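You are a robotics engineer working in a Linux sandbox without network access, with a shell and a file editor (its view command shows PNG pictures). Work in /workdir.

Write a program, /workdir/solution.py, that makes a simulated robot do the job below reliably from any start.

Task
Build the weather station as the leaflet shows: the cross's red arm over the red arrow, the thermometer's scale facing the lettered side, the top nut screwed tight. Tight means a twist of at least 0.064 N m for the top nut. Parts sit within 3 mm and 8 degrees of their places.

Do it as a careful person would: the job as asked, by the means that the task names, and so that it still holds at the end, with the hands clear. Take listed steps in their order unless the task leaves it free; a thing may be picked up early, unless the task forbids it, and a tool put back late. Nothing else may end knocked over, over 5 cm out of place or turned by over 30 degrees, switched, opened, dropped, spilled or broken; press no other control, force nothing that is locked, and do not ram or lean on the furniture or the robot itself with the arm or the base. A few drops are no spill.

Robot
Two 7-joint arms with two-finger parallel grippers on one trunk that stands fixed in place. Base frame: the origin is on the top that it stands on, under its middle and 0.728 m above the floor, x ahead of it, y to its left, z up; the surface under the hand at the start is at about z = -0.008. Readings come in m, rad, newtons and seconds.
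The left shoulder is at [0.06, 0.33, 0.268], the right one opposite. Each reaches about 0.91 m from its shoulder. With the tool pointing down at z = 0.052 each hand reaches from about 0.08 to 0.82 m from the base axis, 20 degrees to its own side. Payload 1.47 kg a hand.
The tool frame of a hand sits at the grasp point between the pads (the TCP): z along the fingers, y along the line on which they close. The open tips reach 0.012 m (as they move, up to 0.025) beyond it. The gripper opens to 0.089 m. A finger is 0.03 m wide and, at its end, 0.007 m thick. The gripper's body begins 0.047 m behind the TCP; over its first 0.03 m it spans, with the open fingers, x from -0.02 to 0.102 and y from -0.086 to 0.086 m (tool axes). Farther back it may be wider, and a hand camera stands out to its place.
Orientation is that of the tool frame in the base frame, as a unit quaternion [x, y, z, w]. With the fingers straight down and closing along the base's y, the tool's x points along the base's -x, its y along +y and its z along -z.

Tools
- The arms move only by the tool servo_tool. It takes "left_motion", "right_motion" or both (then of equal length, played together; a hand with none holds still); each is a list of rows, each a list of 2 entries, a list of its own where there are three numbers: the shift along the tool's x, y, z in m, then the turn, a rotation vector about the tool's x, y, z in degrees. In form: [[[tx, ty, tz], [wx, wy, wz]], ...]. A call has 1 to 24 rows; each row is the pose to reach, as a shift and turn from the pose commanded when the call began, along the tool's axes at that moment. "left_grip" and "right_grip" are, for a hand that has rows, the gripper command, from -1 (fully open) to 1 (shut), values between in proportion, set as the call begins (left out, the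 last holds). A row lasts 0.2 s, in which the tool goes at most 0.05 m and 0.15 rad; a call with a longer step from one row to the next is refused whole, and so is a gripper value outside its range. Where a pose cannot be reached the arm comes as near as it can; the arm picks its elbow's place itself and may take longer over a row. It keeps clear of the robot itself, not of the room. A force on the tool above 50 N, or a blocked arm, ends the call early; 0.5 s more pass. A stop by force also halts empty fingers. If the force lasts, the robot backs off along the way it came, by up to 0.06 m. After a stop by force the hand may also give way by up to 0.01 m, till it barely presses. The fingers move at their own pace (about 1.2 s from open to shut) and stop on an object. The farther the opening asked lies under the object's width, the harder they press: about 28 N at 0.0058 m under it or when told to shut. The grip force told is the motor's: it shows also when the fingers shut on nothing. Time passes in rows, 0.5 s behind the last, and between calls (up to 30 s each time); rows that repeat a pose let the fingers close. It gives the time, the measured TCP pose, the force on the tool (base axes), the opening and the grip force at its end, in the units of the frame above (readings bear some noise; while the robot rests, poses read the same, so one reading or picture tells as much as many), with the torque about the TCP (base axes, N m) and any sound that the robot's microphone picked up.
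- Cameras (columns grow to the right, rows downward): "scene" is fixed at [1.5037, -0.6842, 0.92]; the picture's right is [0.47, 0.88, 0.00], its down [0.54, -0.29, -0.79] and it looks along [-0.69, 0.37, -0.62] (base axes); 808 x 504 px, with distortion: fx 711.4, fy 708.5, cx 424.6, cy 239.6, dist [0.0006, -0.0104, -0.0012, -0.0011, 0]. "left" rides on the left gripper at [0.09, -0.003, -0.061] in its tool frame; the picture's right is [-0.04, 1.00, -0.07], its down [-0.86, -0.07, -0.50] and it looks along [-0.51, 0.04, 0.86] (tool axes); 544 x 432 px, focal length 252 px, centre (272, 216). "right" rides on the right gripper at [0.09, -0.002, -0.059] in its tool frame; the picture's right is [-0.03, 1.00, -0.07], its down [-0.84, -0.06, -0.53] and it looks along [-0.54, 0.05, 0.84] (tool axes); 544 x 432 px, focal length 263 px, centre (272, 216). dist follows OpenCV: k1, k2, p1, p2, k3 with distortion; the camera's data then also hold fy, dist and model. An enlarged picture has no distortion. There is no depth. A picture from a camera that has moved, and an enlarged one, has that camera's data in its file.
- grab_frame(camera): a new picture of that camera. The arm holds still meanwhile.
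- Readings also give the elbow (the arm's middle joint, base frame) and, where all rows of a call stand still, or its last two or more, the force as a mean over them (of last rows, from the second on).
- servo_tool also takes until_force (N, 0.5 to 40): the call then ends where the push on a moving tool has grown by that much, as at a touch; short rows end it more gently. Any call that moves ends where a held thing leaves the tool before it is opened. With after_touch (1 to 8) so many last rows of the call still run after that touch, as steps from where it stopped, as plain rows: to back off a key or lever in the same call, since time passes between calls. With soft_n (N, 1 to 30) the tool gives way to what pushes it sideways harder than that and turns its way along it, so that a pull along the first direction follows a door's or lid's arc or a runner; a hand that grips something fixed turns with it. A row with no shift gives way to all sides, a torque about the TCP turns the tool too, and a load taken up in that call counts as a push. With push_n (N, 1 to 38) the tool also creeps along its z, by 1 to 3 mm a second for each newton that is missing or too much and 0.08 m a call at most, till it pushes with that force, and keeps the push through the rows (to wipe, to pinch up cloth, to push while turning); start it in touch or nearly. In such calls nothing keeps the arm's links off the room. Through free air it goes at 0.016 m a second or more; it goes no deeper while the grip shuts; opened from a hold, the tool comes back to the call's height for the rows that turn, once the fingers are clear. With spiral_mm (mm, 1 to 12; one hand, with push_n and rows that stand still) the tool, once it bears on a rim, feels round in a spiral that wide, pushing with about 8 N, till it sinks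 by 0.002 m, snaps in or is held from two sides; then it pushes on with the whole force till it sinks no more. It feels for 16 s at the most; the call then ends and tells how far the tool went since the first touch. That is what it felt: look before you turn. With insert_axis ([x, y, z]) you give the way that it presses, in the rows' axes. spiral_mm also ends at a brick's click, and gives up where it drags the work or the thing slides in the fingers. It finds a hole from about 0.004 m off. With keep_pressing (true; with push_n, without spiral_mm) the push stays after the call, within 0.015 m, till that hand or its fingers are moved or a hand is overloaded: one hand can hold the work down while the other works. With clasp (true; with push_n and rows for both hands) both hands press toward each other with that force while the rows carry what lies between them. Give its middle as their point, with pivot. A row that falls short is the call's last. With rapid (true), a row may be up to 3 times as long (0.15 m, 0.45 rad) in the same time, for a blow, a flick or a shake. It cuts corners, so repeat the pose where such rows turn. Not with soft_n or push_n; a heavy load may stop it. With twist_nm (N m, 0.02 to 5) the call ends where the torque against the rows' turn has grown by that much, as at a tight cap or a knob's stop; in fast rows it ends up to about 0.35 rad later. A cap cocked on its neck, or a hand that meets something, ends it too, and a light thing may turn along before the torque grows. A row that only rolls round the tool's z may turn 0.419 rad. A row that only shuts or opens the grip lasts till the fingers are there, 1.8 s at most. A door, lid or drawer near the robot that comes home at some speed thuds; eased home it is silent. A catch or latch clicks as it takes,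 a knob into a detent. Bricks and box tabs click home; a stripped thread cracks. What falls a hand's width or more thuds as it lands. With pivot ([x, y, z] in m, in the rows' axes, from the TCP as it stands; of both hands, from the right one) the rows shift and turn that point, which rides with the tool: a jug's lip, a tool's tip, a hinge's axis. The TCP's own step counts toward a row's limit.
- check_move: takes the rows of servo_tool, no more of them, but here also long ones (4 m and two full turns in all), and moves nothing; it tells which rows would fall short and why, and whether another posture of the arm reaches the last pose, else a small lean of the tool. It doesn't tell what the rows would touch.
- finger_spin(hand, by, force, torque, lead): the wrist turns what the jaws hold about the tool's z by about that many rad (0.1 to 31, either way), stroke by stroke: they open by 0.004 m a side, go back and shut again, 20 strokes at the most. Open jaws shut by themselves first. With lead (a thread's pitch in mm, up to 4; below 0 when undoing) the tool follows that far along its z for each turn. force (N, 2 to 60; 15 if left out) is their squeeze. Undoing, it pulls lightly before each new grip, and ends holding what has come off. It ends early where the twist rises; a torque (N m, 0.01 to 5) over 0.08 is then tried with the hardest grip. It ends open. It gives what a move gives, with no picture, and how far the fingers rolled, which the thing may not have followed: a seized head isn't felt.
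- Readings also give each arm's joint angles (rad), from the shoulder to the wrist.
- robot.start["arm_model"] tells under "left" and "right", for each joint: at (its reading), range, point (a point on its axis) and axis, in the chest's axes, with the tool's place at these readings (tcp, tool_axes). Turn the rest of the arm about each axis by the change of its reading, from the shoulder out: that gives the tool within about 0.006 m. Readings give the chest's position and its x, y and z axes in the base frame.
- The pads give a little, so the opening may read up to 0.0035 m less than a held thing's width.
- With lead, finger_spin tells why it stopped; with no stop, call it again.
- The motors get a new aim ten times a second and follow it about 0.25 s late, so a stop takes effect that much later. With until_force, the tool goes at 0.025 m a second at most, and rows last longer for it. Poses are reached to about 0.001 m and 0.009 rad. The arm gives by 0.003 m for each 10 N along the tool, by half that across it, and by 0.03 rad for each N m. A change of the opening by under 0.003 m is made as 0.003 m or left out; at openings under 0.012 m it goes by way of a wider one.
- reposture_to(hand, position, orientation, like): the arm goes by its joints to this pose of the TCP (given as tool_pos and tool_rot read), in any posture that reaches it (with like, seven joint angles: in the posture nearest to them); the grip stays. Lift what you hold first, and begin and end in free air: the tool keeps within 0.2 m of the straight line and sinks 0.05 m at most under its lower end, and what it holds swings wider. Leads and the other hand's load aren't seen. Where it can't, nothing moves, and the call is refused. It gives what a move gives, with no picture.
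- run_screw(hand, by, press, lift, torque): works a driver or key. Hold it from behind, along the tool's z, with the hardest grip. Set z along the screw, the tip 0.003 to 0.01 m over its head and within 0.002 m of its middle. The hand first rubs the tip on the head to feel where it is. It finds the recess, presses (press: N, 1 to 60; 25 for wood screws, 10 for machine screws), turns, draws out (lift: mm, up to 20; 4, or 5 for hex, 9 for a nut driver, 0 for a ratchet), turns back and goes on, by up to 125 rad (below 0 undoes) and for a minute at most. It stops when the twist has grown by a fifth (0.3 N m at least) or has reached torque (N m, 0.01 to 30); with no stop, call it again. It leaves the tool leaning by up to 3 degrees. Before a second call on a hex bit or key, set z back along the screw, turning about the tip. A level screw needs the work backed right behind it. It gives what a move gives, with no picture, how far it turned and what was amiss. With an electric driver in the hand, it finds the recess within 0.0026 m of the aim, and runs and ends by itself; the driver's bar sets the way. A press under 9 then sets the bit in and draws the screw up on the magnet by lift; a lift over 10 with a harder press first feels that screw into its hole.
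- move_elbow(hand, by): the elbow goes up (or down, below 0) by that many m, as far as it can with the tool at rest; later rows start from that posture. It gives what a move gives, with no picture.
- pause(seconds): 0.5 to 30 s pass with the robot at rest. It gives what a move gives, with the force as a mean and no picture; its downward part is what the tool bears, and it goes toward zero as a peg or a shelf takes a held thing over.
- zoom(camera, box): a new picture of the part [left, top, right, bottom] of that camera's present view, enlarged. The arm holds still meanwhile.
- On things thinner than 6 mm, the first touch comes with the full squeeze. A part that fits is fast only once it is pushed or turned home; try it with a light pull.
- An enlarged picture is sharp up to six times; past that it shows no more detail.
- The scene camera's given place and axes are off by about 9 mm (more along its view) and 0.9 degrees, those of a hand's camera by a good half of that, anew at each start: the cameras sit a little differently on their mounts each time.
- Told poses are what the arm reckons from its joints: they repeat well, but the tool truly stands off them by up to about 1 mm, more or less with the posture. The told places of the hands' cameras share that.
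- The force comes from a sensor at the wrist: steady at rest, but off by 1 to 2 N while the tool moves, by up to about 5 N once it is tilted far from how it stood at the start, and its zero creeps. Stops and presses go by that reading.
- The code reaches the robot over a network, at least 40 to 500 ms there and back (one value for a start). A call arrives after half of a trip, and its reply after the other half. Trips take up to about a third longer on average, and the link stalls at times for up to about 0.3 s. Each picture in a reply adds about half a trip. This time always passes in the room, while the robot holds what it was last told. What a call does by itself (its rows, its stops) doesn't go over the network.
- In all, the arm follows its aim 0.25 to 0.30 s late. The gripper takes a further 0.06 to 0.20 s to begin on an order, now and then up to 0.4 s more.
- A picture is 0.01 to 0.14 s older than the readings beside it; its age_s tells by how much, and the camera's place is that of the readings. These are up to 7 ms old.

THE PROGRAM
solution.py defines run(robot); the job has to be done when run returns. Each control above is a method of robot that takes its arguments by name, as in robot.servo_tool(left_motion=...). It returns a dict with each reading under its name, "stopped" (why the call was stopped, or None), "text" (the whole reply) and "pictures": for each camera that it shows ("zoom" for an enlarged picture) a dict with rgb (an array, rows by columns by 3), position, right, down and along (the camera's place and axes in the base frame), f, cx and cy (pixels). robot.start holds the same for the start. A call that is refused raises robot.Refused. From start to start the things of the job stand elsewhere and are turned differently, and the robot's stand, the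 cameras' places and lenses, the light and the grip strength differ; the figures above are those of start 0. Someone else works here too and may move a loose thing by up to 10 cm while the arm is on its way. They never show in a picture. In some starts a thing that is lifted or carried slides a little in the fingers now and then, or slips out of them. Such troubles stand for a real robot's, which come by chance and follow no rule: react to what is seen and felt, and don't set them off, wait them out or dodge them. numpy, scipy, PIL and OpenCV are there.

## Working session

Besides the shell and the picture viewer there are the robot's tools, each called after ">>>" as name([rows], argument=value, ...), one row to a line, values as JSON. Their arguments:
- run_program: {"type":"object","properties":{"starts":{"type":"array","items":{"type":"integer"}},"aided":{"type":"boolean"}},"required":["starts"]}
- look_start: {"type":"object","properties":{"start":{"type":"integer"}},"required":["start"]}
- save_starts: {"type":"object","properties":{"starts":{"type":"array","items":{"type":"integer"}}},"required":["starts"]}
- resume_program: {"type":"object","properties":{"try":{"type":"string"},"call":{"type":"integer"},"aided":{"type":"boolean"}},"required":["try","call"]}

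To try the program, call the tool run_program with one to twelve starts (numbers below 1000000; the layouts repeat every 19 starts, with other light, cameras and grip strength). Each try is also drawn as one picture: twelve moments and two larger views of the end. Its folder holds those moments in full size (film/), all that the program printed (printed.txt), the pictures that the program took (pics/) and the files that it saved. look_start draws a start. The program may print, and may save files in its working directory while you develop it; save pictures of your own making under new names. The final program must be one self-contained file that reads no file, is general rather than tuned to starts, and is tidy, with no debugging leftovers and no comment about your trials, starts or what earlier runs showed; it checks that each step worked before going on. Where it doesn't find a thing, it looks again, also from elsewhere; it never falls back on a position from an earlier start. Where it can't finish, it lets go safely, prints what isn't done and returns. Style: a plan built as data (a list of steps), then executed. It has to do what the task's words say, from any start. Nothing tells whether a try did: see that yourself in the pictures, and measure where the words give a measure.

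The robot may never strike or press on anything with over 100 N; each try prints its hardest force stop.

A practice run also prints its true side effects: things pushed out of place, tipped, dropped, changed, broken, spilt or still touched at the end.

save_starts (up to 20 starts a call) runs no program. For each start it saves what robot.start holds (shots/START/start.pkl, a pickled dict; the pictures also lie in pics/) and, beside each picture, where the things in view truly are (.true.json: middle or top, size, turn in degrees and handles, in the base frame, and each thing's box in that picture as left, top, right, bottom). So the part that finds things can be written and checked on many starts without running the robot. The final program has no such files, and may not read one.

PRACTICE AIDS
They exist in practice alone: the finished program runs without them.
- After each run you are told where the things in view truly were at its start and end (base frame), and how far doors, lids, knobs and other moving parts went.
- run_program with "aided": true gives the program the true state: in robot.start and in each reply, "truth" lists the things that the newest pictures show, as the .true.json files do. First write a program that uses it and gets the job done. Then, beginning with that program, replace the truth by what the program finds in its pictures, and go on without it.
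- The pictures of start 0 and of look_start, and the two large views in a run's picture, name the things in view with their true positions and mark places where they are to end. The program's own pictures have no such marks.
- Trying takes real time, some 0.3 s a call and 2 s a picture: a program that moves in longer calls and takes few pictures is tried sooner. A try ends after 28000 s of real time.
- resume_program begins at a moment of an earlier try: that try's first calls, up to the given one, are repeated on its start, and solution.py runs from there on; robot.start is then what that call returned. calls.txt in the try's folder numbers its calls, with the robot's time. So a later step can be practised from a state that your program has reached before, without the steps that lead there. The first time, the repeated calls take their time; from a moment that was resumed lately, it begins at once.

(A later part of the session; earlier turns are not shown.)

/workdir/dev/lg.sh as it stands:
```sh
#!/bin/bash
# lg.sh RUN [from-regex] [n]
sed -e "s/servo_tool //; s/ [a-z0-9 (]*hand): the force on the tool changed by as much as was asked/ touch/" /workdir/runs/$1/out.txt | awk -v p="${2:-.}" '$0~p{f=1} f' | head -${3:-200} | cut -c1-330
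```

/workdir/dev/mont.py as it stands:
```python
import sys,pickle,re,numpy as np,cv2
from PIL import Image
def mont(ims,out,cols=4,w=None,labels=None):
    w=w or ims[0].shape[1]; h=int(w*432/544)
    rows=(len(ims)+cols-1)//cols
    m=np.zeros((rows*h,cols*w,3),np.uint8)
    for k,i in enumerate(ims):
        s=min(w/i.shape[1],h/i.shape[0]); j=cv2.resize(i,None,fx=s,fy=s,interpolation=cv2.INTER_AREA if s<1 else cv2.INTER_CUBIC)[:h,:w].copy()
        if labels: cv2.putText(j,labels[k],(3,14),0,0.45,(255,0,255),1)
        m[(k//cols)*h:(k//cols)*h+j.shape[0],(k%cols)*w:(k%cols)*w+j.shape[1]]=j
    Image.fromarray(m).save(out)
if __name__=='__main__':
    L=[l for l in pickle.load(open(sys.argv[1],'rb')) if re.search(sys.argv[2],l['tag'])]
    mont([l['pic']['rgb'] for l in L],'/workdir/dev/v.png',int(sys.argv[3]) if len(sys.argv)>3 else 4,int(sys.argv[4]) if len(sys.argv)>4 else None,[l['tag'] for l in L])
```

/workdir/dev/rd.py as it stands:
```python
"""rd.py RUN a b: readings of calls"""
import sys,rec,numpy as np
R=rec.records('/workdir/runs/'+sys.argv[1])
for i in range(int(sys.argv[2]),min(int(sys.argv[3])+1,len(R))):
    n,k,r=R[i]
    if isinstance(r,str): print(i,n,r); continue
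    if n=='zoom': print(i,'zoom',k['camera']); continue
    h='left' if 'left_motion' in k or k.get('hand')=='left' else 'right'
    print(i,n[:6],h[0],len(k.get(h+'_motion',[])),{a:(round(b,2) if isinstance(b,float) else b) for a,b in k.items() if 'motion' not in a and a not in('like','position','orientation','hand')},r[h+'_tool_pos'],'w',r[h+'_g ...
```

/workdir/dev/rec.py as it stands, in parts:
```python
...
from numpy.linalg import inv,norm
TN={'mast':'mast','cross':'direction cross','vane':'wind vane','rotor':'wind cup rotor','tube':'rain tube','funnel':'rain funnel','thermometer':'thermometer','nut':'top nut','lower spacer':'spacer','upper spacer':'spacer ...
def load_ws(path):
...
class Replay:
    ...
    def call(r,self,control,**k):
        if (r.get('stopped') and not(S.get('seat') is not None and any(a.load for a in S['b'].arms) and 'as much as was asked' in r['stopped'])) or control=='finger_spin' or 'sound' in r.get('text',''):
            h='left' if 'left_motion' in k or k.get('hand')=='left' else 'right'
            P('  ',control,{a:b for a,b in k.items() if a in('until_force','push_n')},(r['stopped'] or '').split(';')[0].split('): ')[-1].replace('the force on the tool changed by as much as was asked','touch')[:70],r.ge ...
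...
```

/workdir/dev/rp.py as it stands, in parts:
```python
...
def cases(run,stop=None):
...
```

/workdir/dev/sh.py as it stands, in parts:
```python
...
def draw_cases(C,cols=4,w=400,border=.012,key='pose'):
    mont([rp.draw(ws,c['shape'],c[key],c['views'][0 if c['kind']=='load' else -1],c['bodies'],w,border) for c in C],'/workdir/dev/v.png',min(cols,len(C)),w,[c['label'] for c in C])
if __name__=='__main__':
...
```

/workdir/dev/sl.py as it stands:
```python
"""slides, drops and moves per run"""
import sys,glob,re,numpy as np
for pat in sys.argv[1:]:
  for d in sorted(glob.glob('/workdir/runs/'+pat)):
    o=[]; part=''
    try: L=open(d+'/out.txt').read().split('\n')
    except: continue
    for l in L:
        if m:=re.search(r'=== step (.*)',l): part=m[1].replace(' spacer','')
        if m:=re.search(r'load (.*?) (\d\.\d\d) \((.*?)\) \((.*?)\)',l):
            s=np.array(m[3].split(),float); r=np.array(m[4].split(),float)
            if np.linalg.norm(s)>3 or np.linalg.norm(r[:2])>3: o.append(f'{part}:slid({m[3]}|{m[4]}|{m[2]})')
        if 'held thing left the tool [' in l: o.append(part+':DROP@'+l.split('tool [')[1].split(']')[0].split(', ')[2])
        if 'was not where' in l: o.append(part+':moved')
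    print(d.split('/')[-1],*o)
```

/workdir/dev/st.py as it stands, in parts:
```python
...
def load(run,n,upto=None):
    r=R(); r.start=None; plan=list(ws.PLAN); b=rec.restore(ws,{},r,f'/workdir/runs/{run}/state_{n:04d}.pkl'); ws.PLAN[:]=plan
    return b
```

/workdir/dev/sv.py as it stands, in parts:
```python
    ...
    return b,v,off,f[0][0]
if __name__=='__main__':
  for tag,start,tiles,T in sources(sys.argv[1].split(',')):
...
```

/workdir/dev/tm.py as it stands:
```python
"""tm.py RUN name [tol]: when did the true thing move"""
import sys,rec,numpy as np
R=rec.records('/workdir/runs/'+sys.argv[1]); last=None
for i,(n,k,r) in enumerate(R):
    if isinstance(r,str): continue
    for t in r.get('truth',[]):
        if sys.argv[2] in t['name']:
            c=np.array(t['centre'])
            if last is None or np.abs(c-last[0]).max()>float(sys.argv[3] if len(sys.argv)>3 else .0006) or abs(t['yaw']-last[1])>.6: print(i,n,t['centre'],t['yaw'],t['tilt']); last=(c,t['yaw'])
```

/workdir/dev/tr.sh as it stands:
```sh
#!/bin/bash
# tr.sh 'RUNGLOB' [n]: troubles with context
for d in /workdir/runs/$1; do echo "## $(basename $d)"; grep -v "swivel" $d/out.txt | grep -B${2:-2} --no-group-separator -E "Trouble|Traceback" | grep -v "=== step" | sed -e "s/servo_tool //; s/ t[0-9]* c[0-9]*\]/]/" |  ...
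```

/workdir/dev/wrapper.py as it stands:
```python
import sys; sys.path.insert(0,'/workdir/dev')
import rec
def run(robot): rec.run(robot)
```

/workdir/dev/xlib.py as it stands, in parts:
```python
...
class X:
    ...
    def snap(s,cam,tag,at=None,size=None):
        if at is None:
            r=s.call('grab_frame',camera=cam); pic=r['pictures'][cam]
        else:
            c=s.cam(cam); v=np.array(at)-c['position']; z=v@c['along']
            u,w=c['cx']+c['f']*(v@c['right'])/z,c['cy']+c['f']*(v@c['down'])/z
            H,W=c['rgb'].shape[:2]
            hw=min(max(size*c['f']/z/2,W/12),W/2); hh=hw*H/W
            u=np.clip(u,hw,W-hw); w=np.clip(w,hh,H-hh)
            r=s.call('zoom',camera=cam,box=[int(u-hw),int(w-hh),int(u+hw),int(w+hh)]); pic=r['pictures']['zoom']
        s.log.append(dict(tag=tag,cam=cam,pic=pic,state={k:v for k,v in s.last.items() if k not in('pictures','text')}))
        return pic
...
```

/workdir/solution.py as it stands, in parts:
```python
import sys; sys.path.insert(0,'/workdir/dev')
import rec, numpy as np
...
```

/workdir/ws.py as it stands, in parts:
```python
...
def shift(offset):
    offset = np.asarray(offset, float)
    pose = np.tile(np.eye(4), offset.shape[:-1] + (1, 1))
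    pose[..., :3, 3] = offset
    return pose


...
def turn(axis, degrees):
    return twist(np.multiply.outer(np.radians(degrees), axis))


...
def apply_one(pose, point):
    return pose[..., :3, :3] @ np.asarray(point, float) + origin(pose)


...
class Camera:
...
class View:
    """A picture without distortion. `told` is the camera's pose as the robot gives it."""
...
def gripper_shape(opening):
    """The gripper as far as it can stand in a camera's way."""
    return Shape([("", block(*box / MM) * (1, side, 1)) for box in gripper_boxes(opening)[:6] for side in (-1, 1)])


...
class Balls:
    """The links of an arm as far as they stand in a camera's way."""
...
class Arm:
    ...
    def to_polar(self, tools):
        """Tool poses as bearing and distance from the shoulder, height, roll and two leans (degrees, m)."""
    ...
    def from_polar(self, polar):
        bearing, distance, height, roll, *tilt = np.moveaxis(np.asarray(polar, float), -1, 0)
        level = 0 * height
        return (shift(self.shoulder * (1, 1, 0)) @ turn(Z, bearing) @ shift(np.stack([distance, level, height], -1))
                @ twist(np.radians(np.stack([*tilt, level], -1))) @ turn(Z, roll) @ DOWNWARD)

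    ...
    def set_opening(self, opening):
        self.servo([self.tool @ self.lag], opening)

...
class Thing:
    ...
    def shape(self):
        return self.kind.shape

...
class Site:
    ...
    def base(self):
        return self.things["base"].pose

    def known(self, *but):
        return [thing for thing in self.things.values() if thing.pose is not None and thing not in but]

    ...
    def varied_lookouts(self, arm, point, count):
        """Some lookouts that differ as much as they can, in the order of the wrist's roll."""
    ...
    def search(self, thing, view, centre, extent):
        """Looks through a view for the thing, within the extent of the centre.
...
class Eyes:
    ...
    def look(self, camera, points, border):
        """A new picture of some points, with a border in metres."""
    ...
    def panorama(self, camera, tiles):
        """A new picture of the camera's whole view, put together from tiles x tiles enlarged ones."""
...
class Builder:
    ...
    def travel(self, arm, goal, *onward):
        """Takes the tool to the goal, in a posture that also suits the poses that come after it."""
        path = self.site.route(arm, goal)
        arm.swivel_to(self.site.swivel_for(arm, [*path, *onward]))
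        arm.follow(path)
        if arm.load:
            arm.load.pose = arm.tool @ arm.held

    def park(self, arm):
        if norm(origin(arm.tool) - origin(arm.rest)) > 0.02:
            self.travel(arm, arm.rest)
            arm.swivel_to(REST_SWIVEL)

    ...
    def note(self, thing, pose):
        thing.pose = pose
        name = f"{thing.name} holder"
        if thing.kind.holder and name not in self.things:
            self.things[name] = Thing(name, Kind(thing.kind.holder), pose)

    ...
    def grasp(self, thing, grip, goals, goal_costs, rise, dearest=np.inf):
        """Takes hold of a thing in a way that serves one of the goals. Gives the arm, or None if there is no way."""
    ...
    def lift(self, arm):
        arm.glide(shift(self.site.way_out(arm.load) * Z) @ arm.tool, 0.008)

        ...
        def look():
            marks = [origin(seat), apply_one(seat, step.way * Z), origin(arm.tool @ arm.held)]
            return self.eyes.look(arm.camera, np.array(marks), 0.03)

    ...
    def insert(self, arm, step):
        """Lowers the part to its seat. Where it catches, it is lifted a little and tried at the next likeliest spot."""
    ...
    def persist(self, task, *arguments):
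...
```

```bash
cd /workdir && cp dev/wrapper.py solution.py
bash dev/lg.sh 020_start102 'step funnel' 22 | grep -v swivel | cut -c1-260; grep Trouble runs/020_start102/out.txt | sort | uniq -c | cut -c1-150; bash dev/tr.sh 020_start110 3 230
```

```text
[ 287 t696 c38] === step funnel
[ 287 t696 c38] plan funnel ('left', [10.18, 0.39, 0.05, 36.25, 0.03, -0.05], 0.073)
[ 291 t705 c39] track funnel 0.98 (3.5 -4.3 -0.5) (0.1 -0.1 0.0) ERR(-1.3 0.1 -1.0) yaw0 tilt0/0
[ 293 t708 c39] track funnel 0.97 (-0.1 0.1 0.1) (0.0 -0.0 0.0) ERR(-1.3 0.2 -0.9) yaw-0 tilt0/0
[ 312 t732 c41] search base scene []
[ 317 t739 c42] search base left ['0.70 (504.7 32.1 35.2) l0']
Trouble: the base is not where it had been
[ 317 t739 c42] === step funnel
[ 331 t751 c44] search base scene []
[ 337 t763 c45] search base left ['0.91 (498.6 10.3 35.1) l0', '0.64 (498.4 10.1 35.2) l0']
Trouble: the base is not where it had been
[ 338 t766 c45] === step funnel
[ 342 t771 c46] load funnel 0.94 (-0.9 -0.7 -0.0) (0.0 -0.4 0.0) ERR(1.5 0.7 -1.6) yaw0 tilt0/1 w 0.0548 15.8
[ 344 t773 c46] socket tube (1.1 0.1 0.1) (0.1 0.6 -0.0) ERR(-2.0 1.6 -0.3) yaw0 tilt0/0
Trouble: the funnel did not go home
      touches (-0.3 0.3 -0.8) (0.0 -0.6 -0.9) (1.1 -0.3 -0.9) (-0.2 0.5 -0.8) (-0.2 0.2 -0.7) (1.2 -0.3 -0.9) (0.3 0.4 -1.0) (-1.0 -0.6 -0.7) (0.4 -0.4 -0.8) (-0.7 0.4 -0.9) (0.6 0.7 -0.9) (-0.3 -0.8 -0.8) (-0.2 1.0 -0.7) (0.5 -1.3 -0.7)
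[ 388 t834 c46] === step funnel
[ 392 t836 c47] load funnel 0.94 (-0.2 -0.0 -0.0) (0.0 -0.4 -0.0) ERR(1.5 1.5 -1.4) yaw-0 tilt0/1 w 0.0548 16.0
[ 394 t838 c47] socket tube (1.3 -0.2 0.1) (0.3 0.7 -0.0) ERR(-2.8 1.3 -0.3) yaw-0 tilt1/0
Trouble: the funnel did not go home
      2 Trouble: the base is not where it had been
     10 Trouble: the funnel did not go home
      1 Trouble: the left hand was held up
      4 Trouble: the lower spacer has to be taken another way
     13 Trouble: there is no clear way for the left arm
## 020_start110
[ 101] track lower spacer 0.95 (0.2 0.1 -0.4) (0.0 -0.0 -0.0) ERR(0.8 -0.3 -0.4) yaw0 tilt0/0
[ 109] load lower spacer 0.95 (-0.9 -1.0 -0.0) (-0.0 -0.1 -0.0) ERR(2.0 0.0 -0.1) yaw0 tilt1/1 w 0.018 20.3
[ 111] socket mast (-0.7 -0.9 0.7) (-1.3 0.3 1.0) ERR(-0.3 -1.0 -0.6) yaw2 tilt1/0
Trouble: the lower spacer did not go home
[ 274] track nut 0.96 (6.9 -0.8 0.1) (-0.1 0.0 -0.0) ERR(1.4 -0.2 0.0) yaw0 tilt0/0
[ 276] track nut 0.96 (-0.1 0.1 -0.4) (0.1 -0.1 0.2) ERR(1.3 -0.0 -0.4) yaw1 tilt0/0
[ 284] load nut 0.91 (-0.7 -1.0 -2.7) (-0.0 -8.5 -0.1) ERR(0.7 -0.7 -0.2) yaw-3 tilt9/1 w 0.0252 26.7
Trouble: the nut has moved in the fingers
[ 287]    {'until_force': 3} touch [0.5904, -0.0996, 0.0335] [0.0, 0.0, 0.6] []
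Trouble: the nut has to be taken anew
```

```bash
cd /workdir && cat > dev/pk.py <<'EOF'
"""pecks per insertion; final errors"""
import sys,glob,re,numpy as np
for pat in sys.argv[1:]:
  for d in sorted(glob.glob('/workdir/runs/'+pat)):
    o=[]; part=''
    for l in open(d+'/out.txt').read().split('\n'):
        if m:=re.search(r'socket (\w+)',l): cur=part
        if m:=re.search(r'=== step (.*)',l): part=m[1][:3]
        if 'touches' in l:
            T=np.array([x.split() for x in re.findall(r'\((.*?)\)',l)],float)
            if len(T)>2: o.append(f'{cur}:{len(T)}({T[-1,0]:.1f},{T[-1,1]:.1f})')
    print(d.split('/')[-1],*o[:9])
EOF
dev/py pk.py '018*' '019*' '020*'; grep -B3 -m2 "another way" runs/020_start102/out.txt | cut -c1-170;  grep -B3 -m2 "held up" runs/020_start102/out.txt | cut -c1-170; grep -E "search .*spacer" runs/020_start106/out.txt | cut -c1-170;  grep -m3 -E "track .*spacer" runs/020_start106/out.txt | cut -c1-170
```

```text
018_start0 upp:5(-0.5,0.3)
018_start12 low:4(-0.9,-0.5) van:3(0.4,0.6) tub:4(-0.7,-0.1) fun:3(-0.5,0.7)
018_start4 van:6(-1.4,0.8)
018_start9 van:12(-0.7,0.8)
019_start10 van:3(-0.0,-0.2) upp:4(-0.1,-0.7) rot:3(-0.1,-0.5)
019_start14 upp:4(0.2,-0.4) the:14(-0.1,-0.0) the:14(1.2,-0.1) the:6(-0.9,-0.2)
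019_start18 low:3(-0.0,-0.1)
019_start4 upp:3(0.4,1.0) tub:9(1.1,-0.5)
020_start100 low:4(0.2,-0.2) rot:10(0.5,-0.1) fun:3(-0.1,-0.2) the:3(-1.0,0.2)
020_start101 low:4(0.2,0.3) van:3(-0.2,-0.2) rot:3(0.0,0.2)
020_start102 low:3(-0.3,0.1) fun:14(0.5,-1.3) fun:14(2.0,-0.6) fun:14(1.6,0.4) fun:14(-1.0,1.3) fun:14(0.3,-0.8) fun:14(1.1,-0.8) fun:14(0.5,-0.7) fun:14(0.1,0.1)
020_start103 low:3(-0.8,-0.6) upp:3(0.5,0.5) rot:12(1.9,0.5) the:4(1.3,-0.1)
020_start106 van:3(0.1,-0.8)
020_start108
020_start110 low:14(0.4,-0.4) low:7(-0.5,0.3) rot:3(-0.6,0.3) fun:7(-0.6,0.6)
020_start112 van:6(0.4,-0.3)
020_start113 van:3(-0.1,0.6) upp:9(0.0,1.1) rot:3(0.2,-0.2)
020_start97
020_start98 low:11(1.2,0.0)
020_start99 van:9(0.1,-1.0)
[  91 t183 c16] swivel right [-0.028 -0.279] [ 0.468 -0.527] (0.0 -0.2 0.0)
[  94 t188 c16] track nut 0.97 (3.9 -1.8 0.1) (-0.0 -0.0 -3.9) ERR(-0.9 0.4 -0.9) yaw-0 tilt0/0
[  95 t188 c16] track lower spacer 0.97 (4.0 -1.9 0.0) (-0.0 -0.0 -0.0) ERR(-0.2 0.3 -1.0) yaw0 tilt0/0
Trouble: the lower spacer has to be taken another way
--
[ 101 t198 c17] track nut 0.94 (0.2 0.1 0.0) (-0.0 0.0 0.5) ERR(-0.7 0.4 -0.9) yaw0 tilt0/0
[ 102 t198 c17] track lower spacer 0.97 (0.2 0.1 0.0) (-0.0 -0.0 -0.0) ERR(-0.0 0.4 -1.0) yaw0 tilt0/0
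[ 104 t201 c17] track lower spacer 0.97 (0.1 -0.0 0.2) (-0.0 0.0 -0.0) ERR(0.0 0.3 -0.8) yaw0 tilt0/0
Trouble: the lower spacer has to be taken another way
[ 109 t211 c19] track lower spacer 0.74 (-0.5 -0.4 -0.1) (0.0 0.0 -0.0) ERR(-0.5 -0.0 -0.9) yaw0 tilt0/0
[ 111 t214 c19] track lower spacer 0.93 (-0.0 0.1 0.1) (-0.0 -0.0 0.0) ERR(-0.5 0.1 -0.8) yaw0 tilt0/0
[ 113 t218 c19]    servo_tool {'until_force': 5} touch [0.3646, 0.3111, 0.031] [-0.6, 0.2, 1.8] []
Trouble: the left hand was held up
[  13 t12 c9] search lower spacer scene ['0.96 (459.7 -205.2 -2.7) l0']
[  13 t12 c9] search upper spacer scene ['0.82 (462.1 -191.4 6.3) l90']
[  66 t98 c19] search upper spacer scene ['0.81 (609.5 111.1 7.8) l90', '0.72 (563.8 159.3 -1.2) l0']
[ 234 t405 c48] search upper spacer scene ['0.81 (609.3 111.5 7.8) l90', '0.77 (622.6 49.6 -1.2) l0', '0.74 (564.2 158.7 -1.2) l0']
[  68 t104 c19] track upper spacer 0.66 (-0.1 1.9 -0.0) (0.0 0.0 0.9) ERR(77.6 -248.0 8.8) yaw0 tilt90/0
[ 132 t231 c24] track lower spacer 0.96 (-0.7 0.6 -0.0) (-0.0 -0.0 0.0) ERR(-0.7 -1.2 -1.0) yaw-0 tilt0/0
[ 134 t234 c24] track lower spacer 0.97 (-0.1 -0.0 -0.2) (-0.0 0.0 -0.0) ERR(-0.8 -1.2 -1.2) yaw-0 tilt0/0
```

```bash
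cd /workdir && sed -n 8,80p src/10_geometry.py; sed -n 38,94p src/20_shapes.py
```

```text
def shift(offset):
    offset = np.asarray(offset, float)
    pose = np.tile(np.eye(4), offset.shape[:-1] + (1, 1))
    pose[..., :3, 3] = offset
    return pose


def twist(rotvec):
    rotvec = np.asarray(rotvec, float)
    pose = np.tile(np.eye(4), rotvec.shape[:-1] + (1, 1))
    matrix = Rotation.from_rotvec(rotvec.reshape(-1, 3)).as_matrix()
    pose[..., :3, :3] = matrix.reshape(rotvec.shape[:-1] + (3, 3))
    return pose


def turn(axis, degrees):
    return twist(np.multiply.outer(np.radians(degrees), axis))


def nudge(vector):
    """The pose of a shift (first three numbers) and a rotation vector (last three)."""
    return shift(vector[:3]) @ twist(vector[3:6])


def origin(pose):
    return pose[..., :3, 3]


def apply(pose, points):
    return np.asarray(points) @ np.swapaxes(pose[..., :3, :3], -1, -2) + origin(pose)[..., None, :]


def apply_one(pose, point):
    return pose[..., :3, :3] @ np.asarray(point, float) + origin(pose)


def rotvec_of(pose):
    return Rotation.from_matrix(pose[..., :3, :3]).as_rotvec()


def heading(vector):
    return np.degrees(np.arctan2(vector[..., 1], vector[..., 0]))


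def lean(pose):
    """Degrees between the pose's z and the vertical."""
    return np.degrees(np.arccos(np.clip(pose[..., 2, 2], -1, 1)))


def levelled(pose, point=(0, 0, 0)):
    """The pose turned about one of its points until its z is upright, level or upside down."""
    about = shift(apply_one(pose, point))
    return about @ turn(unit(np.cross(Z, pose[:3, 2])), -wrap(lean(pose), 90)) @ inv(about) @ pose


def wrap(degrees, period=360):
    return (degrees + period / 2) % period - period / 2


def unit(vectors):
    return vectors / np.maximum(norm(vectors, axis=-1, keepdims=True), 1e-12)


def blend(first, second, share):
    """The pose that lies this share of the way from the first to the second."""
    between = inv(first) @ second
    return first @ shift(np.multiply.outer(share, origin(between))) \
        @ twist(np.multiply.outer(share, rotvec_of(between)))


        self.corners = np.vstack([corners for _, corners in self.solids]) * MM
        self.middle = (self.corners.min(0) + self.corners.max(0)) / 2
        self.radius = norm(self.corners - self.middle, axis=1).max()
        hulls = [ConvexHull(corners * MM) for _, corners in self.solids]
        planes = [np.unique(hull.equations.round(6), axis=0) for hull in hulls]
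        self.planes = np.vstack(planes)
        self.first_plane = np.cumsum([0] + [len(p) for p in planes[:-1]])
        self._sample_edges(hulls)
        self._sample_skin(hulls)

    def __add__(self, other):
        return Shape(self.solids + other.solids, self.marks + other.marks, self.rings + other.rings)

    def _sample_edges(self, hulls):
        segments = []
        for hull in hulls:
            for face, others in enumerate(hull.neighbors):
                for corner, other in enumerate(others):
                    normals = hull.equations[[face, other], :3]
                    if other > face and normals[0] @ normals[1] < 0.9999:
                        ends = hull.points[np.delete(hull.simplices[face], corner)]
                        segments.append((*ends, *normals, CREASE if normals[0] @ normals[1] < 0.6 else CURVE))
        for line, normal, _ in self.marks:
            segments += [(a, b, normal, normal, CREASE) for a, b in zip(line * MM, np.roll(line, -1, 0) * MM)]
        for ring in self.rings:
            for a, b in zip(ring * MM, np.roll(ring, -1, 0) * MM):
                outward = unit((a + b) * (1, 1, 0))
                segments.append((a, b, outward, outward, LINE))
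        rows = []
        for a, b, left, right, kind in segments:
            count = max(1, round(norm(b - a) / max(2 * MM, self.radius / 25)))
            rows += [(a + (b - a) * (i + 0.5) / count, unit(b - a), left, right, kind) for i in range(count)]
        self.edge, self.along, self.left, self.right, self.kind = map(np.array, zip(*rows))

    def _sample_skin(self, hulls):
        faces = [(hull.points[corners], plane[:3], colour) for hull, (colour, _) in zip(hulls, self.solids)
                 for corners, plane in zip(hull.simplices, hull.equations)]
        faces += [(line[[0, i, i + 1]] * MM + normal * 1e-5, normal, colour)
                  for line, normal, colour in self.marks if colour for i in range(1, len(line) - 1)]
        triangles, normals, colours = map(np.array, zip(*faces))
        areas = norm(np.cross(triangles[:, 1] - triangles[:, 0], triangles[:, 2] - triangles[:, 0]), axis=1) / 2
        for colour in np.unique(colours):
            areas[colours == colour] *= max(1, 0.06 * areas.sum() / areas[colours == colour].sum())

        def scatter(count):
            chosen = np.searchsorted(np.cumsum(areas) / areas.sum(), (np.arange(count) + 0.5) / count)
            shares = np.random.default_rng(0).dirichlet((1, 1, 1), count)
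            return np.einsum("nk,nkd->nd", shares, triangles[chosen]), normals[chosen], colours[chosen]

        self.skin, self.normal, self.colour = scatter(500)
        for line, normal, colour in self.marks:
            offsets = self.skin[:, None] - line * MM
            sides = np.sign(np.cross(np.roll(line, -1, 0) - line, offsets) @ normal)
            if colour:
                self.colour[(abs(sides.sum(1)) == len(line)) & (abs(offsets[:, 0] @ normal) < 1e-4)] = colour
        cloud = np.vstack([self.corners, self.edge, scatter(4000)[0]])
        self.cloud = cloud[np.unique(np.round(cloud / max(4 * MM, self.radius / 20)), axis=0, return_index=True)[1]]
```

```bash
cd /workdir && cat > dev/exp6.py <<'EOF'
"""practice: let parts fall and photograph how they lie"""
import sys; sys.path.insert(0,'/workdir/dev')
import rec, numpy as np, pickle, cv2
from dataclasses import replace
def pv(v): return dict(rgb=cv2.imencode('.png',v.rgb)[1],cam=v.camera.name,corr=v.camera.correction,grey=v.camera.grey,told=v.told,focal=v.focal,centre=v.centre,limbs=[(getattr(s,'balls',None),p) for s,p in v.limbs])
def patch(ws,S):
    def build(b):
        Z=ws.Z; b.persist(b.survey); rng=np.random.default_rng(int(abs(b.site.base[0,3])*1e6)); cases=[]
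        for st in ws.PLAN:
          for rep in range(2 if st.part in('mast','thermometer','tube') else 1):
            th=b.things[st.part]
            if rep: continue
            try:
                arm=b.grasp(th,th.kind.grips[0],ws.shift(.1*Z)[None]@th.pose,np.zeros(1),.05)
                if arm is None: continue
                b.lift(arm)
                p=ws.apply_one(b.site.base,(rng.uniform(-.25,.25),rng.uniform(-.08,.08),rng.uniform(.14,.25)+.1*(st.part=='mast')))
                pol=arm.to_polar(ws.shift(p)@ws.DOWNWARD); pol[3]=rng.uniform(-60,60)
                if rng.random()<.6 and st.part not in('mast',): pol[4:]=rng.uniform(-35,35),rng.uniform(-55,-20)
                b.travel(arm,arm.from_polar(pol)); arm.set_opening(.0888); arm.load=None
                b.link.call('pause',seconds=3); th.pose=None
                r=b.link.call('grab_frame',camera='scene'); T=r['truth']+b.link.call('grab_frame',camera=arm.side)['truth']
                others=[o.middle for o in b.site.known() if o.kind is th.kind]
                t=[t for t in T if t['name']==rec.TN[th.name] and all(np.linalg.norm(o-t['centre'])>.012 for o in others)][0]; c=np.array(t['centre'])
                th.pose=ws.shift(c-th.shape.middle)
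                views=[]
                for tool in b.site.varied_lookouts(arm,c,3):
                    b.travel(arm,tool); views.append(pv(b.eyes.look(arm.camera,c[None],th.shape.radius+.03)))
                wide=pv(b.eyes.panorama(arm.camera,2))
                b.park(arm); scene=pv(b.eyes.panorama(b.eyes.scene,3))
                cases.append(dict(name=th.name,truth=t,views=views,wide=wide,scene=scene,drop=p,poses={n:o.pose for n,o in b.things.items() if o is not th and not getattr(o,'fell',0)},open=arm.opening))
                th.fell=1; th.pose=ws.shift(c)@ws.turn(ws.X,90*(th.name in('mast','thermometer','tube')))@ws.shift(-th.shape.middle)
                print('FELL',th.name,t['tilt'],((c-p)*1e3).round(),(ws.apply_one(np.linalg.inv(b.site.base),c)*1e3).round(),pol[4:].round())
            except (ws.Trouble,IndexError) as e:
                print('skip',th.name,e)
                for a in b.arms:
                    if a.load: a.set_opening(.0888); a.load=None
                if th.pose is None: th.pose=ws.shift((2,2,0))
        pickle.dump(cases,open('fell.pkl','wb'))
    ws.Builder.build=build
def run(robot): rec.run(robot,patch=patch)
EOF
cp dev/exp6.py solution.py
```

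```text
(no output)
```

>>> run_program(starts=[97,101,112,110], aided=true)

```text
start 97: the program ran to its end; ended at 833 s after 437 calls; force stops 0; side effects: none; picture: runs/022_start97/film.png
truly, at the start (base frame, m): mast middle [0.358, -0.298, 0.083], turned 160.0 degrees; direction cross middle [0.289, -0.435, 0.011], turned 100.0 degrees; spacer middle [0.531, -0.262, 0.011], turned -31.0 degrees; wind vane middle [0.488, -0.44, 0.016], turned 58.0 degrees; spacer middle [0.543, 0.249, 0.011], turned 99.0 degrees; wind cup rotor middle [0.721, 0.235, 0.017], turned 117.0 degrees; rain tube middle [0.535, 0.056, 0.041], turned 53.0 degrees; rain funnel middle [0.591, 0.316, 0.01], turned 122.0 degrees; thermometer middle [0.449, 0.087, 0.052], turned -103.0 degrees; top nut middle [0.475, 0.256, 0.011], turned -8.0 degrees; weather station base middle [0.492, -0.124, 0.017], turned 77.0 degrees; grey work board middle [0.511, -0.128, 0.009], turned 77.0 degrees; leaflet middle [0.207, -0.025, 0.127], turned 68.0 degrees
truly, at the end (base frame, m): mast middle [0.51, -0.202, 0.039], turned -127.0 degrees; direction cross middle [0.489, -0.051, 0.039], turned 160.0 degrees; spacer middle [0.645, 0.026, 0.011], turned -151.0 degrees; wind vane middle [0.564, 0.036, 0.022], turned -149.0 degrees; spacer middle [0.345, 0.157, 0.003], turned -86.0 degrees; wind cup rotor middle [0.579, 0.007, 0.024], turned -79.0 degrees; rain tube middle [0.575, -0.069, 0.035], turned -16.0 degrees; rain funnel middle [0.491, -0.13, 0.052], turned 129.0 degrees; thermometer middle [0.568, 0.117, 0.007], turned 53.0 degrees; top nut middle [0.532, -0.317, 0.016], turned -8.0 degrees; orange t-shirt middle [0.421, 0.501, 0.005], its own corners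 (two of the hem, then the upper outer ends) [[0.419, 0.614, 0.008], [0.492, 0.595, 0.002], [0.492, 0.515, 0.004], [0.366, 0.544, 0.005]], the middle of its top edge [0.442, 0.61, 0.004], 28% lying open
0 placed; 0 troubles; FELL thermometer 90 [  62.  -10. -250.] [252. -19. -24.] [ -3. -21.]

start 101: the program ran to its end; ended at 694 s after 375 calls; force stops 0; side effects: none; picture: runs/022_start101/film.png
truly, at the start (base frame, m): mast middle [0.346, -0.197, 0.086], turned 173.0 degrees; direction cross middle [0.363, -0.377, 0.015], turned 141.0 degrees; spacer middle [0.602, -0.18, 0.015], turned -40.0 degrees; wind vane middle [0.495, -0.41, 0.02], turned 168.0 degrees; spacer middle [0.475, 0.175, 0.015], turned 22.0 degrees; wind cup rotor middle [0.621, 0.134, 0.021], turned -50.0 degrees; rain tube middle [0.446, 0.299, 0.044], turned -52.0 degrees; rain funnel middle [0.587, 0.416, 0.013], turned 172.0 degrees; thermometer middle [0.443, 0.186, 0.056], turned -104.0 degrees; top nut middle [0.686, 0.222, 0.015], turned -160.0 degrees; weather station base middle [0.482, -0.026, 0.021], turned 76.0 degrees; grey work board middle [0.502, -0.03, 0.012], turned 76.0 degrees; leaflet middle [0.181, 0.038, 0.13], turned 73.0 degrees
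truly, at the end (base frame, m): mast middle [0.448, -0.097, 0.11], turned 142.0 degrees; direction cross middle [0.625, 0.189, 0.036], turned -170.0 degrees; spacer middle [0.568, -0.094, 0.015], turned -41.0 degrees; wind vane middle [0.641, 0.265, 0.02], turned 170.0 degrees; spacer middle [0.511, -0.239, 0.015], turned 150.0 degrees; wind cup rotor middle [0.615, 0.137, 0.021], turned -57.0 degrees; rain tube middle [0.455, -0.2, 0.04], turned -26.0 degrees; rain funnel middle [0.485, 0.141, 0.027], turned 153.0 degrees; thermometer middle [0.372, -0.148, 0.011], turned 57.0 degrees; top nut middle [0.559, 0.203, 0.015], turned 173.0 degrees; orange t-shirt middle [0.423, 0.6, 0.008], its own corners (two of the hem, then the upper outer ends) [[0.423, 0.713, 0.011], [0.496, 0.693, 0.005], [0.494, 0.613, 0.007], [0.368, 0.644, 0.008]], the middle of its top edge [0.446, 0.709, 0.007], 28% lying open
0 placed; 0 troubles; FELL thermometer 90 [ -19.   54. -223.] [-146.   77.  -22.] [-0. -0.]

start 112: the program ran to its end; ended at 426 s after 231 calls; force stops 0; side effects: wx spacer2 on the floor; picture: runs/022_start112/film.png
truly, at the start (base frame, m): mast middle [0.421, -0.513, 0.079], turned 3.0 degrees; direction cross middle [0.444, -0.674, 0.008], turned 149.0 degrees; spacer middle [0.597, -0.313, 0.008], turned 85.0 degrees; wind vane middle [0.636, -0.55, 0.013], turned -31.0 degrees; spacer middle [0.376, -0.19, 0.008], turned 51.0 degrees; wind cup rotor middle [0.631, -0.009, 0.014], turned -24.0 degrees; rain tube middle [0.448, -0.059, 0.037], turned 148.0 degrees; rain funnel middle [0.631, -0.194, 0.015], turned -92.0 degrees; thermometer middle [0.407, -0.118, 0.049], turned -88.0 degrees; top nut middle [0.395, -0.263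, 0.008], turned 95.0 degrees; leaflet middle [0.22, -0.255, 0.123], turned 92.0 degrees; weather station base middle [0.504, -0.31, 0.014], turned 92.0 degrees; grey work board middle [0.524, -0.309, 0.005], turned 92.0 degrees; orange t-shirt middle [0.27, 0.274, 0.001], its own corners (two of the hem, then the upper outer ends) [[0.238, 0.382, 0.004], [0.314, 0.384, -0.002], [0.335, 0.306, 0.0], [0.206, 0.301, 0.001]], the middle of its top edge [0.261, 0.385, 0.0], 28% lying open
truly, at the end (base frame, m): 
0 placed; 0 troubles; skip thermometer list index out of range

start 110: the program ran to its end; ended at 565 s after 353 calls; force stops 0; side effects: none; picture: runs/022_start110/film.png
truly, at the start (base frame, m): mast middle [0.344, -0.166, 0.084], turned 75.0 degrees; direction cross middle [0.321, -0.348, 0.013], turned -88.0 degrees; spacer middle [0.624, -0.101, 0.013], turned 69.0 degrees; wind vane middle [0.538, -0.33, 0.018], turned 16.0 degrees; spacer middle [0.527, 0.282, 0.013], turned 61.0 degrees; wind cup rotor middle [0.633, 0.281, 0.019], turned -24.0 degrees; rain tube middle [0.389, 0.459, 0.033], turned 142.0 degrees; rain funnel middle [0.645, 0.119, 0.02], turned -93.0 degrees; thermometer middle [0.442, 0.216, 0.054], turned -104.0 degrees; top nut middle [0.546, 0.374, 0.013], turned 83.0 degrees; leaflet middle [0.221, 0.136, 0.129], turned 73.0 degrees; weather station base middle [0.481, 0.005, 0.019], turned 76.0 degrees; grey work board middle [0.5, 0.0, 0.01], turned 76.0 degrees
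truly, at the end (base frame, m): mast middle [0.35, -0.167, 0.084], turned 76.0 degrees; direction cross middle [0.425, -0.12, 0.041], turned -110.0 degrees; spacer middle [0.624, -0.101, 0.013], turned 67.0 degrees; wind vane middle [0.409, -0.189, 0.018], turned -59.0 degrees; spacer middle [0.38, 0.032, 0.013], turned 83.0 degrees; wind cup rotor middle [0.518, 0.181, 0.029], turned 20.0 degrees; rain tube middle [0.318, 0.46, 0.033], turned 129.0 degrees; rain funnel middle [0.591, 0.185, 0.02], turned -114.0 degrees; thermometer middle [0.527, 0.342, 0.009], turned -147.0 degrees; top nut middle [0.559, -0.039, 0.013], turned 92.0 degrees
0 placed; 0 troubles; FELL thermometer 90 [ -54.  123. -251.] [338.  33. -24.] [-0. -0.]
```

```bash
cd /workdir && cp dev/wrapper.py solution.py; grep -hE "FELL|skip|Error" runs/022*/out.txt | cut -c1-140
```

```text
FELL mast 0 [   1.    0. -226.] [-78.  16.  76.] [-0.  0.]
FELL cross 30 [  29.   18. -167.] [252. -84.   3.] [-19. -31.]
FELL lower spacer 90 [  21.  -36. -171.] [-200.  -80.  -18.] [  6. -29.]
FELL vane 0 [  38.   71. -192.] [320. -83. -14.] [ 19. -38.]
skip upper spacer the right arm did not get through: stopped in row 6 (right hand): the held thing left the tool; the commanded pose is now 
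skip rotor the left hand was held up
FELL nut 0 [   8.   -4. -192.] [240. -18. -18.] [-0. -0.]
FELL tube 65 [  18.   33. -237.] [-176.  -16.    7.] [ 12. -40.]
FELL funnel 58 [  19.    7. -153.] [162.  39.  -6.] [-0. -0.]
FELL thermometer 90 [ -19.   54. -223.] [-146.   77.  -22.] [-0. -0.]
skip mast there is no clear way for the right arm
FELL cross 0 [  15.    1. -163.] [-134.   25.    9.] [-31. -33.]
FELL lower spacer 90 [ -34.   51. -268.] [  2. 104. -20.] [-12. -26.]
FELL vane 0 [  -8.   -8. -235.] [-207.   20.  -14.] [-0.  0.]
skip upper spacer the right arm did not get through: stopped in row 6 (right hand): the held thing left the tool; the commanded pose is now 
FELL rotor 18 [   3.    1. -168.] [179.   5.  -4.] [-0. -0.]
FELL nut 0 [  76.   31. -175.] [-25. -87. -20.] [ -9. -24.]
skip tube the tube was not where it had been
FELL funnel 0 [  15.   -1. -216.] [200. -66. -13.] [ 14. -37.]
FELL thermometer 90 [ -54.  123. -251.] [338.  33. -24.] [-0. -0.]
FELL mast 0 [   1.   -1. -296.] [196. -12.  47.] [-0.  0.]
FELL cross 21 [  11.   -3. -170.] [ 40. -64.   1.] [-0.  0.]
skip lower spacer list index out of range
skip vane list index out of range
skip upper spacer list index out of range
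skip rotor list index out of range
skip nut the nut was not where it had been
skip tube list index out of range
skip funnel list index out of range
skip thermometer list index out of range
FELL mast 0 [  -0.    0. -198.] [29. -3. 75.] [-0.  0.]
FELL cross 0 [  25.    3. -212.] [66.  9.  7.] [-11. -30.]
FELL lower spacer 90 [  55.  129. -244.] [235.  35. -19.] [-0. -0.]
FELL vane 90 [  24.   16. -218.] [161. -44.  -7.] [ -0. -42.]
FELL upper spacer 180 [  93.   15. -199.] [ 181. -115.  -21.] [-16. -27.]
FELL rotor 17 [  26.   -4. -211.] [143. -52.  -6.] [-0. -0.]
FELL nut 90 [ 101.  -34. -243.] [-179.  -84.  -15.] [-34. -34.]
FELL tube 70 [   7.   26. -203.] [ 72. -69.   4.] [ -8. -32.]
FELL funnel 58 [  -0.   10. -207.] [-6. -1. 21.] [  3. -25.]
FELL thermometer 90 [  62.  -10. -250.] [252. -19. -24.] [ -3. -21.]
```

```bash
cd /workdir/dev && grep -n "^def " vt.py; grep -A12 "^def draw" vt.py; cat > fl.py <<'EOF'
"""fallen-part cases from runs/022*"""
import glob; from lay import *
def view(d,opening):
    cam=Camera(d['cam'],None,d['corr'],d['grey'])
    return View(cv2.imdecode(d['rgb'],1),cam,d['told'],d['focal'],d['centre'],[(Balls(b) if b is not None else gripper_shape(.089),p) for b,p in d['limbs']])
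def cases():
    for f in sorted(glob.glob('/workdir/runs/*/fell.pkl')):
        for c in pickle.load(open(f,'rb')):
            c['tag']=f.split('/')[-2].split('start')[1]+c['name'][:3]; yield c
def setup(c):
    r=R(); r.start=pickle.load(open('/workdir/shots/0/start.pkl','rb')); b=Builder(r)
    for n in('mast','thermometer'): b.note(b.things[n],c['poses'][n+' holder'])
    for n,t in b.things.items(): t.pose=c['poses'].get(n)
    return b,b.things[c['name']],[view(v,0) for v in c['views']]
def tile(ims,cols,w):
    ims=[cv2.resize(i,(w,w*4//5),interpolation=cv2.INTER_AREA) for i in ims]
    while len(ims)%cols: ims.append(0*ims[0])
    cv2.imwrite('/workdir/dev/v.png',np.vstack([np.hstack(ims[i:i+cols]) for i in range(0,len(ims),cols)])[...,::-1])
if __name__=='__main__':
    ims=[]
    for c in cases():
        im=view(c['views'][1],0).rgb.copy(); cv2.putText(im,f"{c['tag']} {c['truth']['tilt']}",(5,40),0,1.4,(255,255,0),3); ims.append(im)
    tile(ims,7,200)
EOF
./py fl.py
```

```text
6:def pano(rec):
13:def truth(rec,name):
15:def draw(shape,pose,view,bodies=(),size=300,border=.01):
22:def tpose(t):
26:def grey_of(v,T):
def draw(shape,pose,view,bodies=(),size=300,border=.01):
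    p=view.patch(apply(pose,shape.corners),border,1e-5); s=size/max(p.size)
    im=cv2.resize(p.rgb.astype(np.uint8),None,fx=s,fy=s,interpolation=cv2.INTER_CUBIC)
    for u in outline(shape,pose,p,bodies)[1]:
        u=(u+.5)*s-.5; cv2.circle(im,(int(u[0]*16),int(u[1]*16)),10,(255,0,255),-1,cv2.LINE_AA,4)
    return im
SH={'mast':MAST,'direction cross':CROSS,'spacer':SPACER,'wind vane':VANE,'wind cup rotor':ROTOR,'rain tube':TUBE,'rain funnel':FUNNEL,'thermometer':THERMOMETER,'top nut':NUT}
def tpose(t):
    c=np.array(t['centre']); R=turn(Z,t['yaw']); c[2]=t['foot_top_z'][0]
    if 'rotor' in t['name']: c-=.013*R[:3,0]
    return shift(c)@R
def grey_of(v,T):
    i,_=visible_skin(BOARD,T,v,[(BASE,T)]); i=i[BOARD.normal[i,2]>.9]
```

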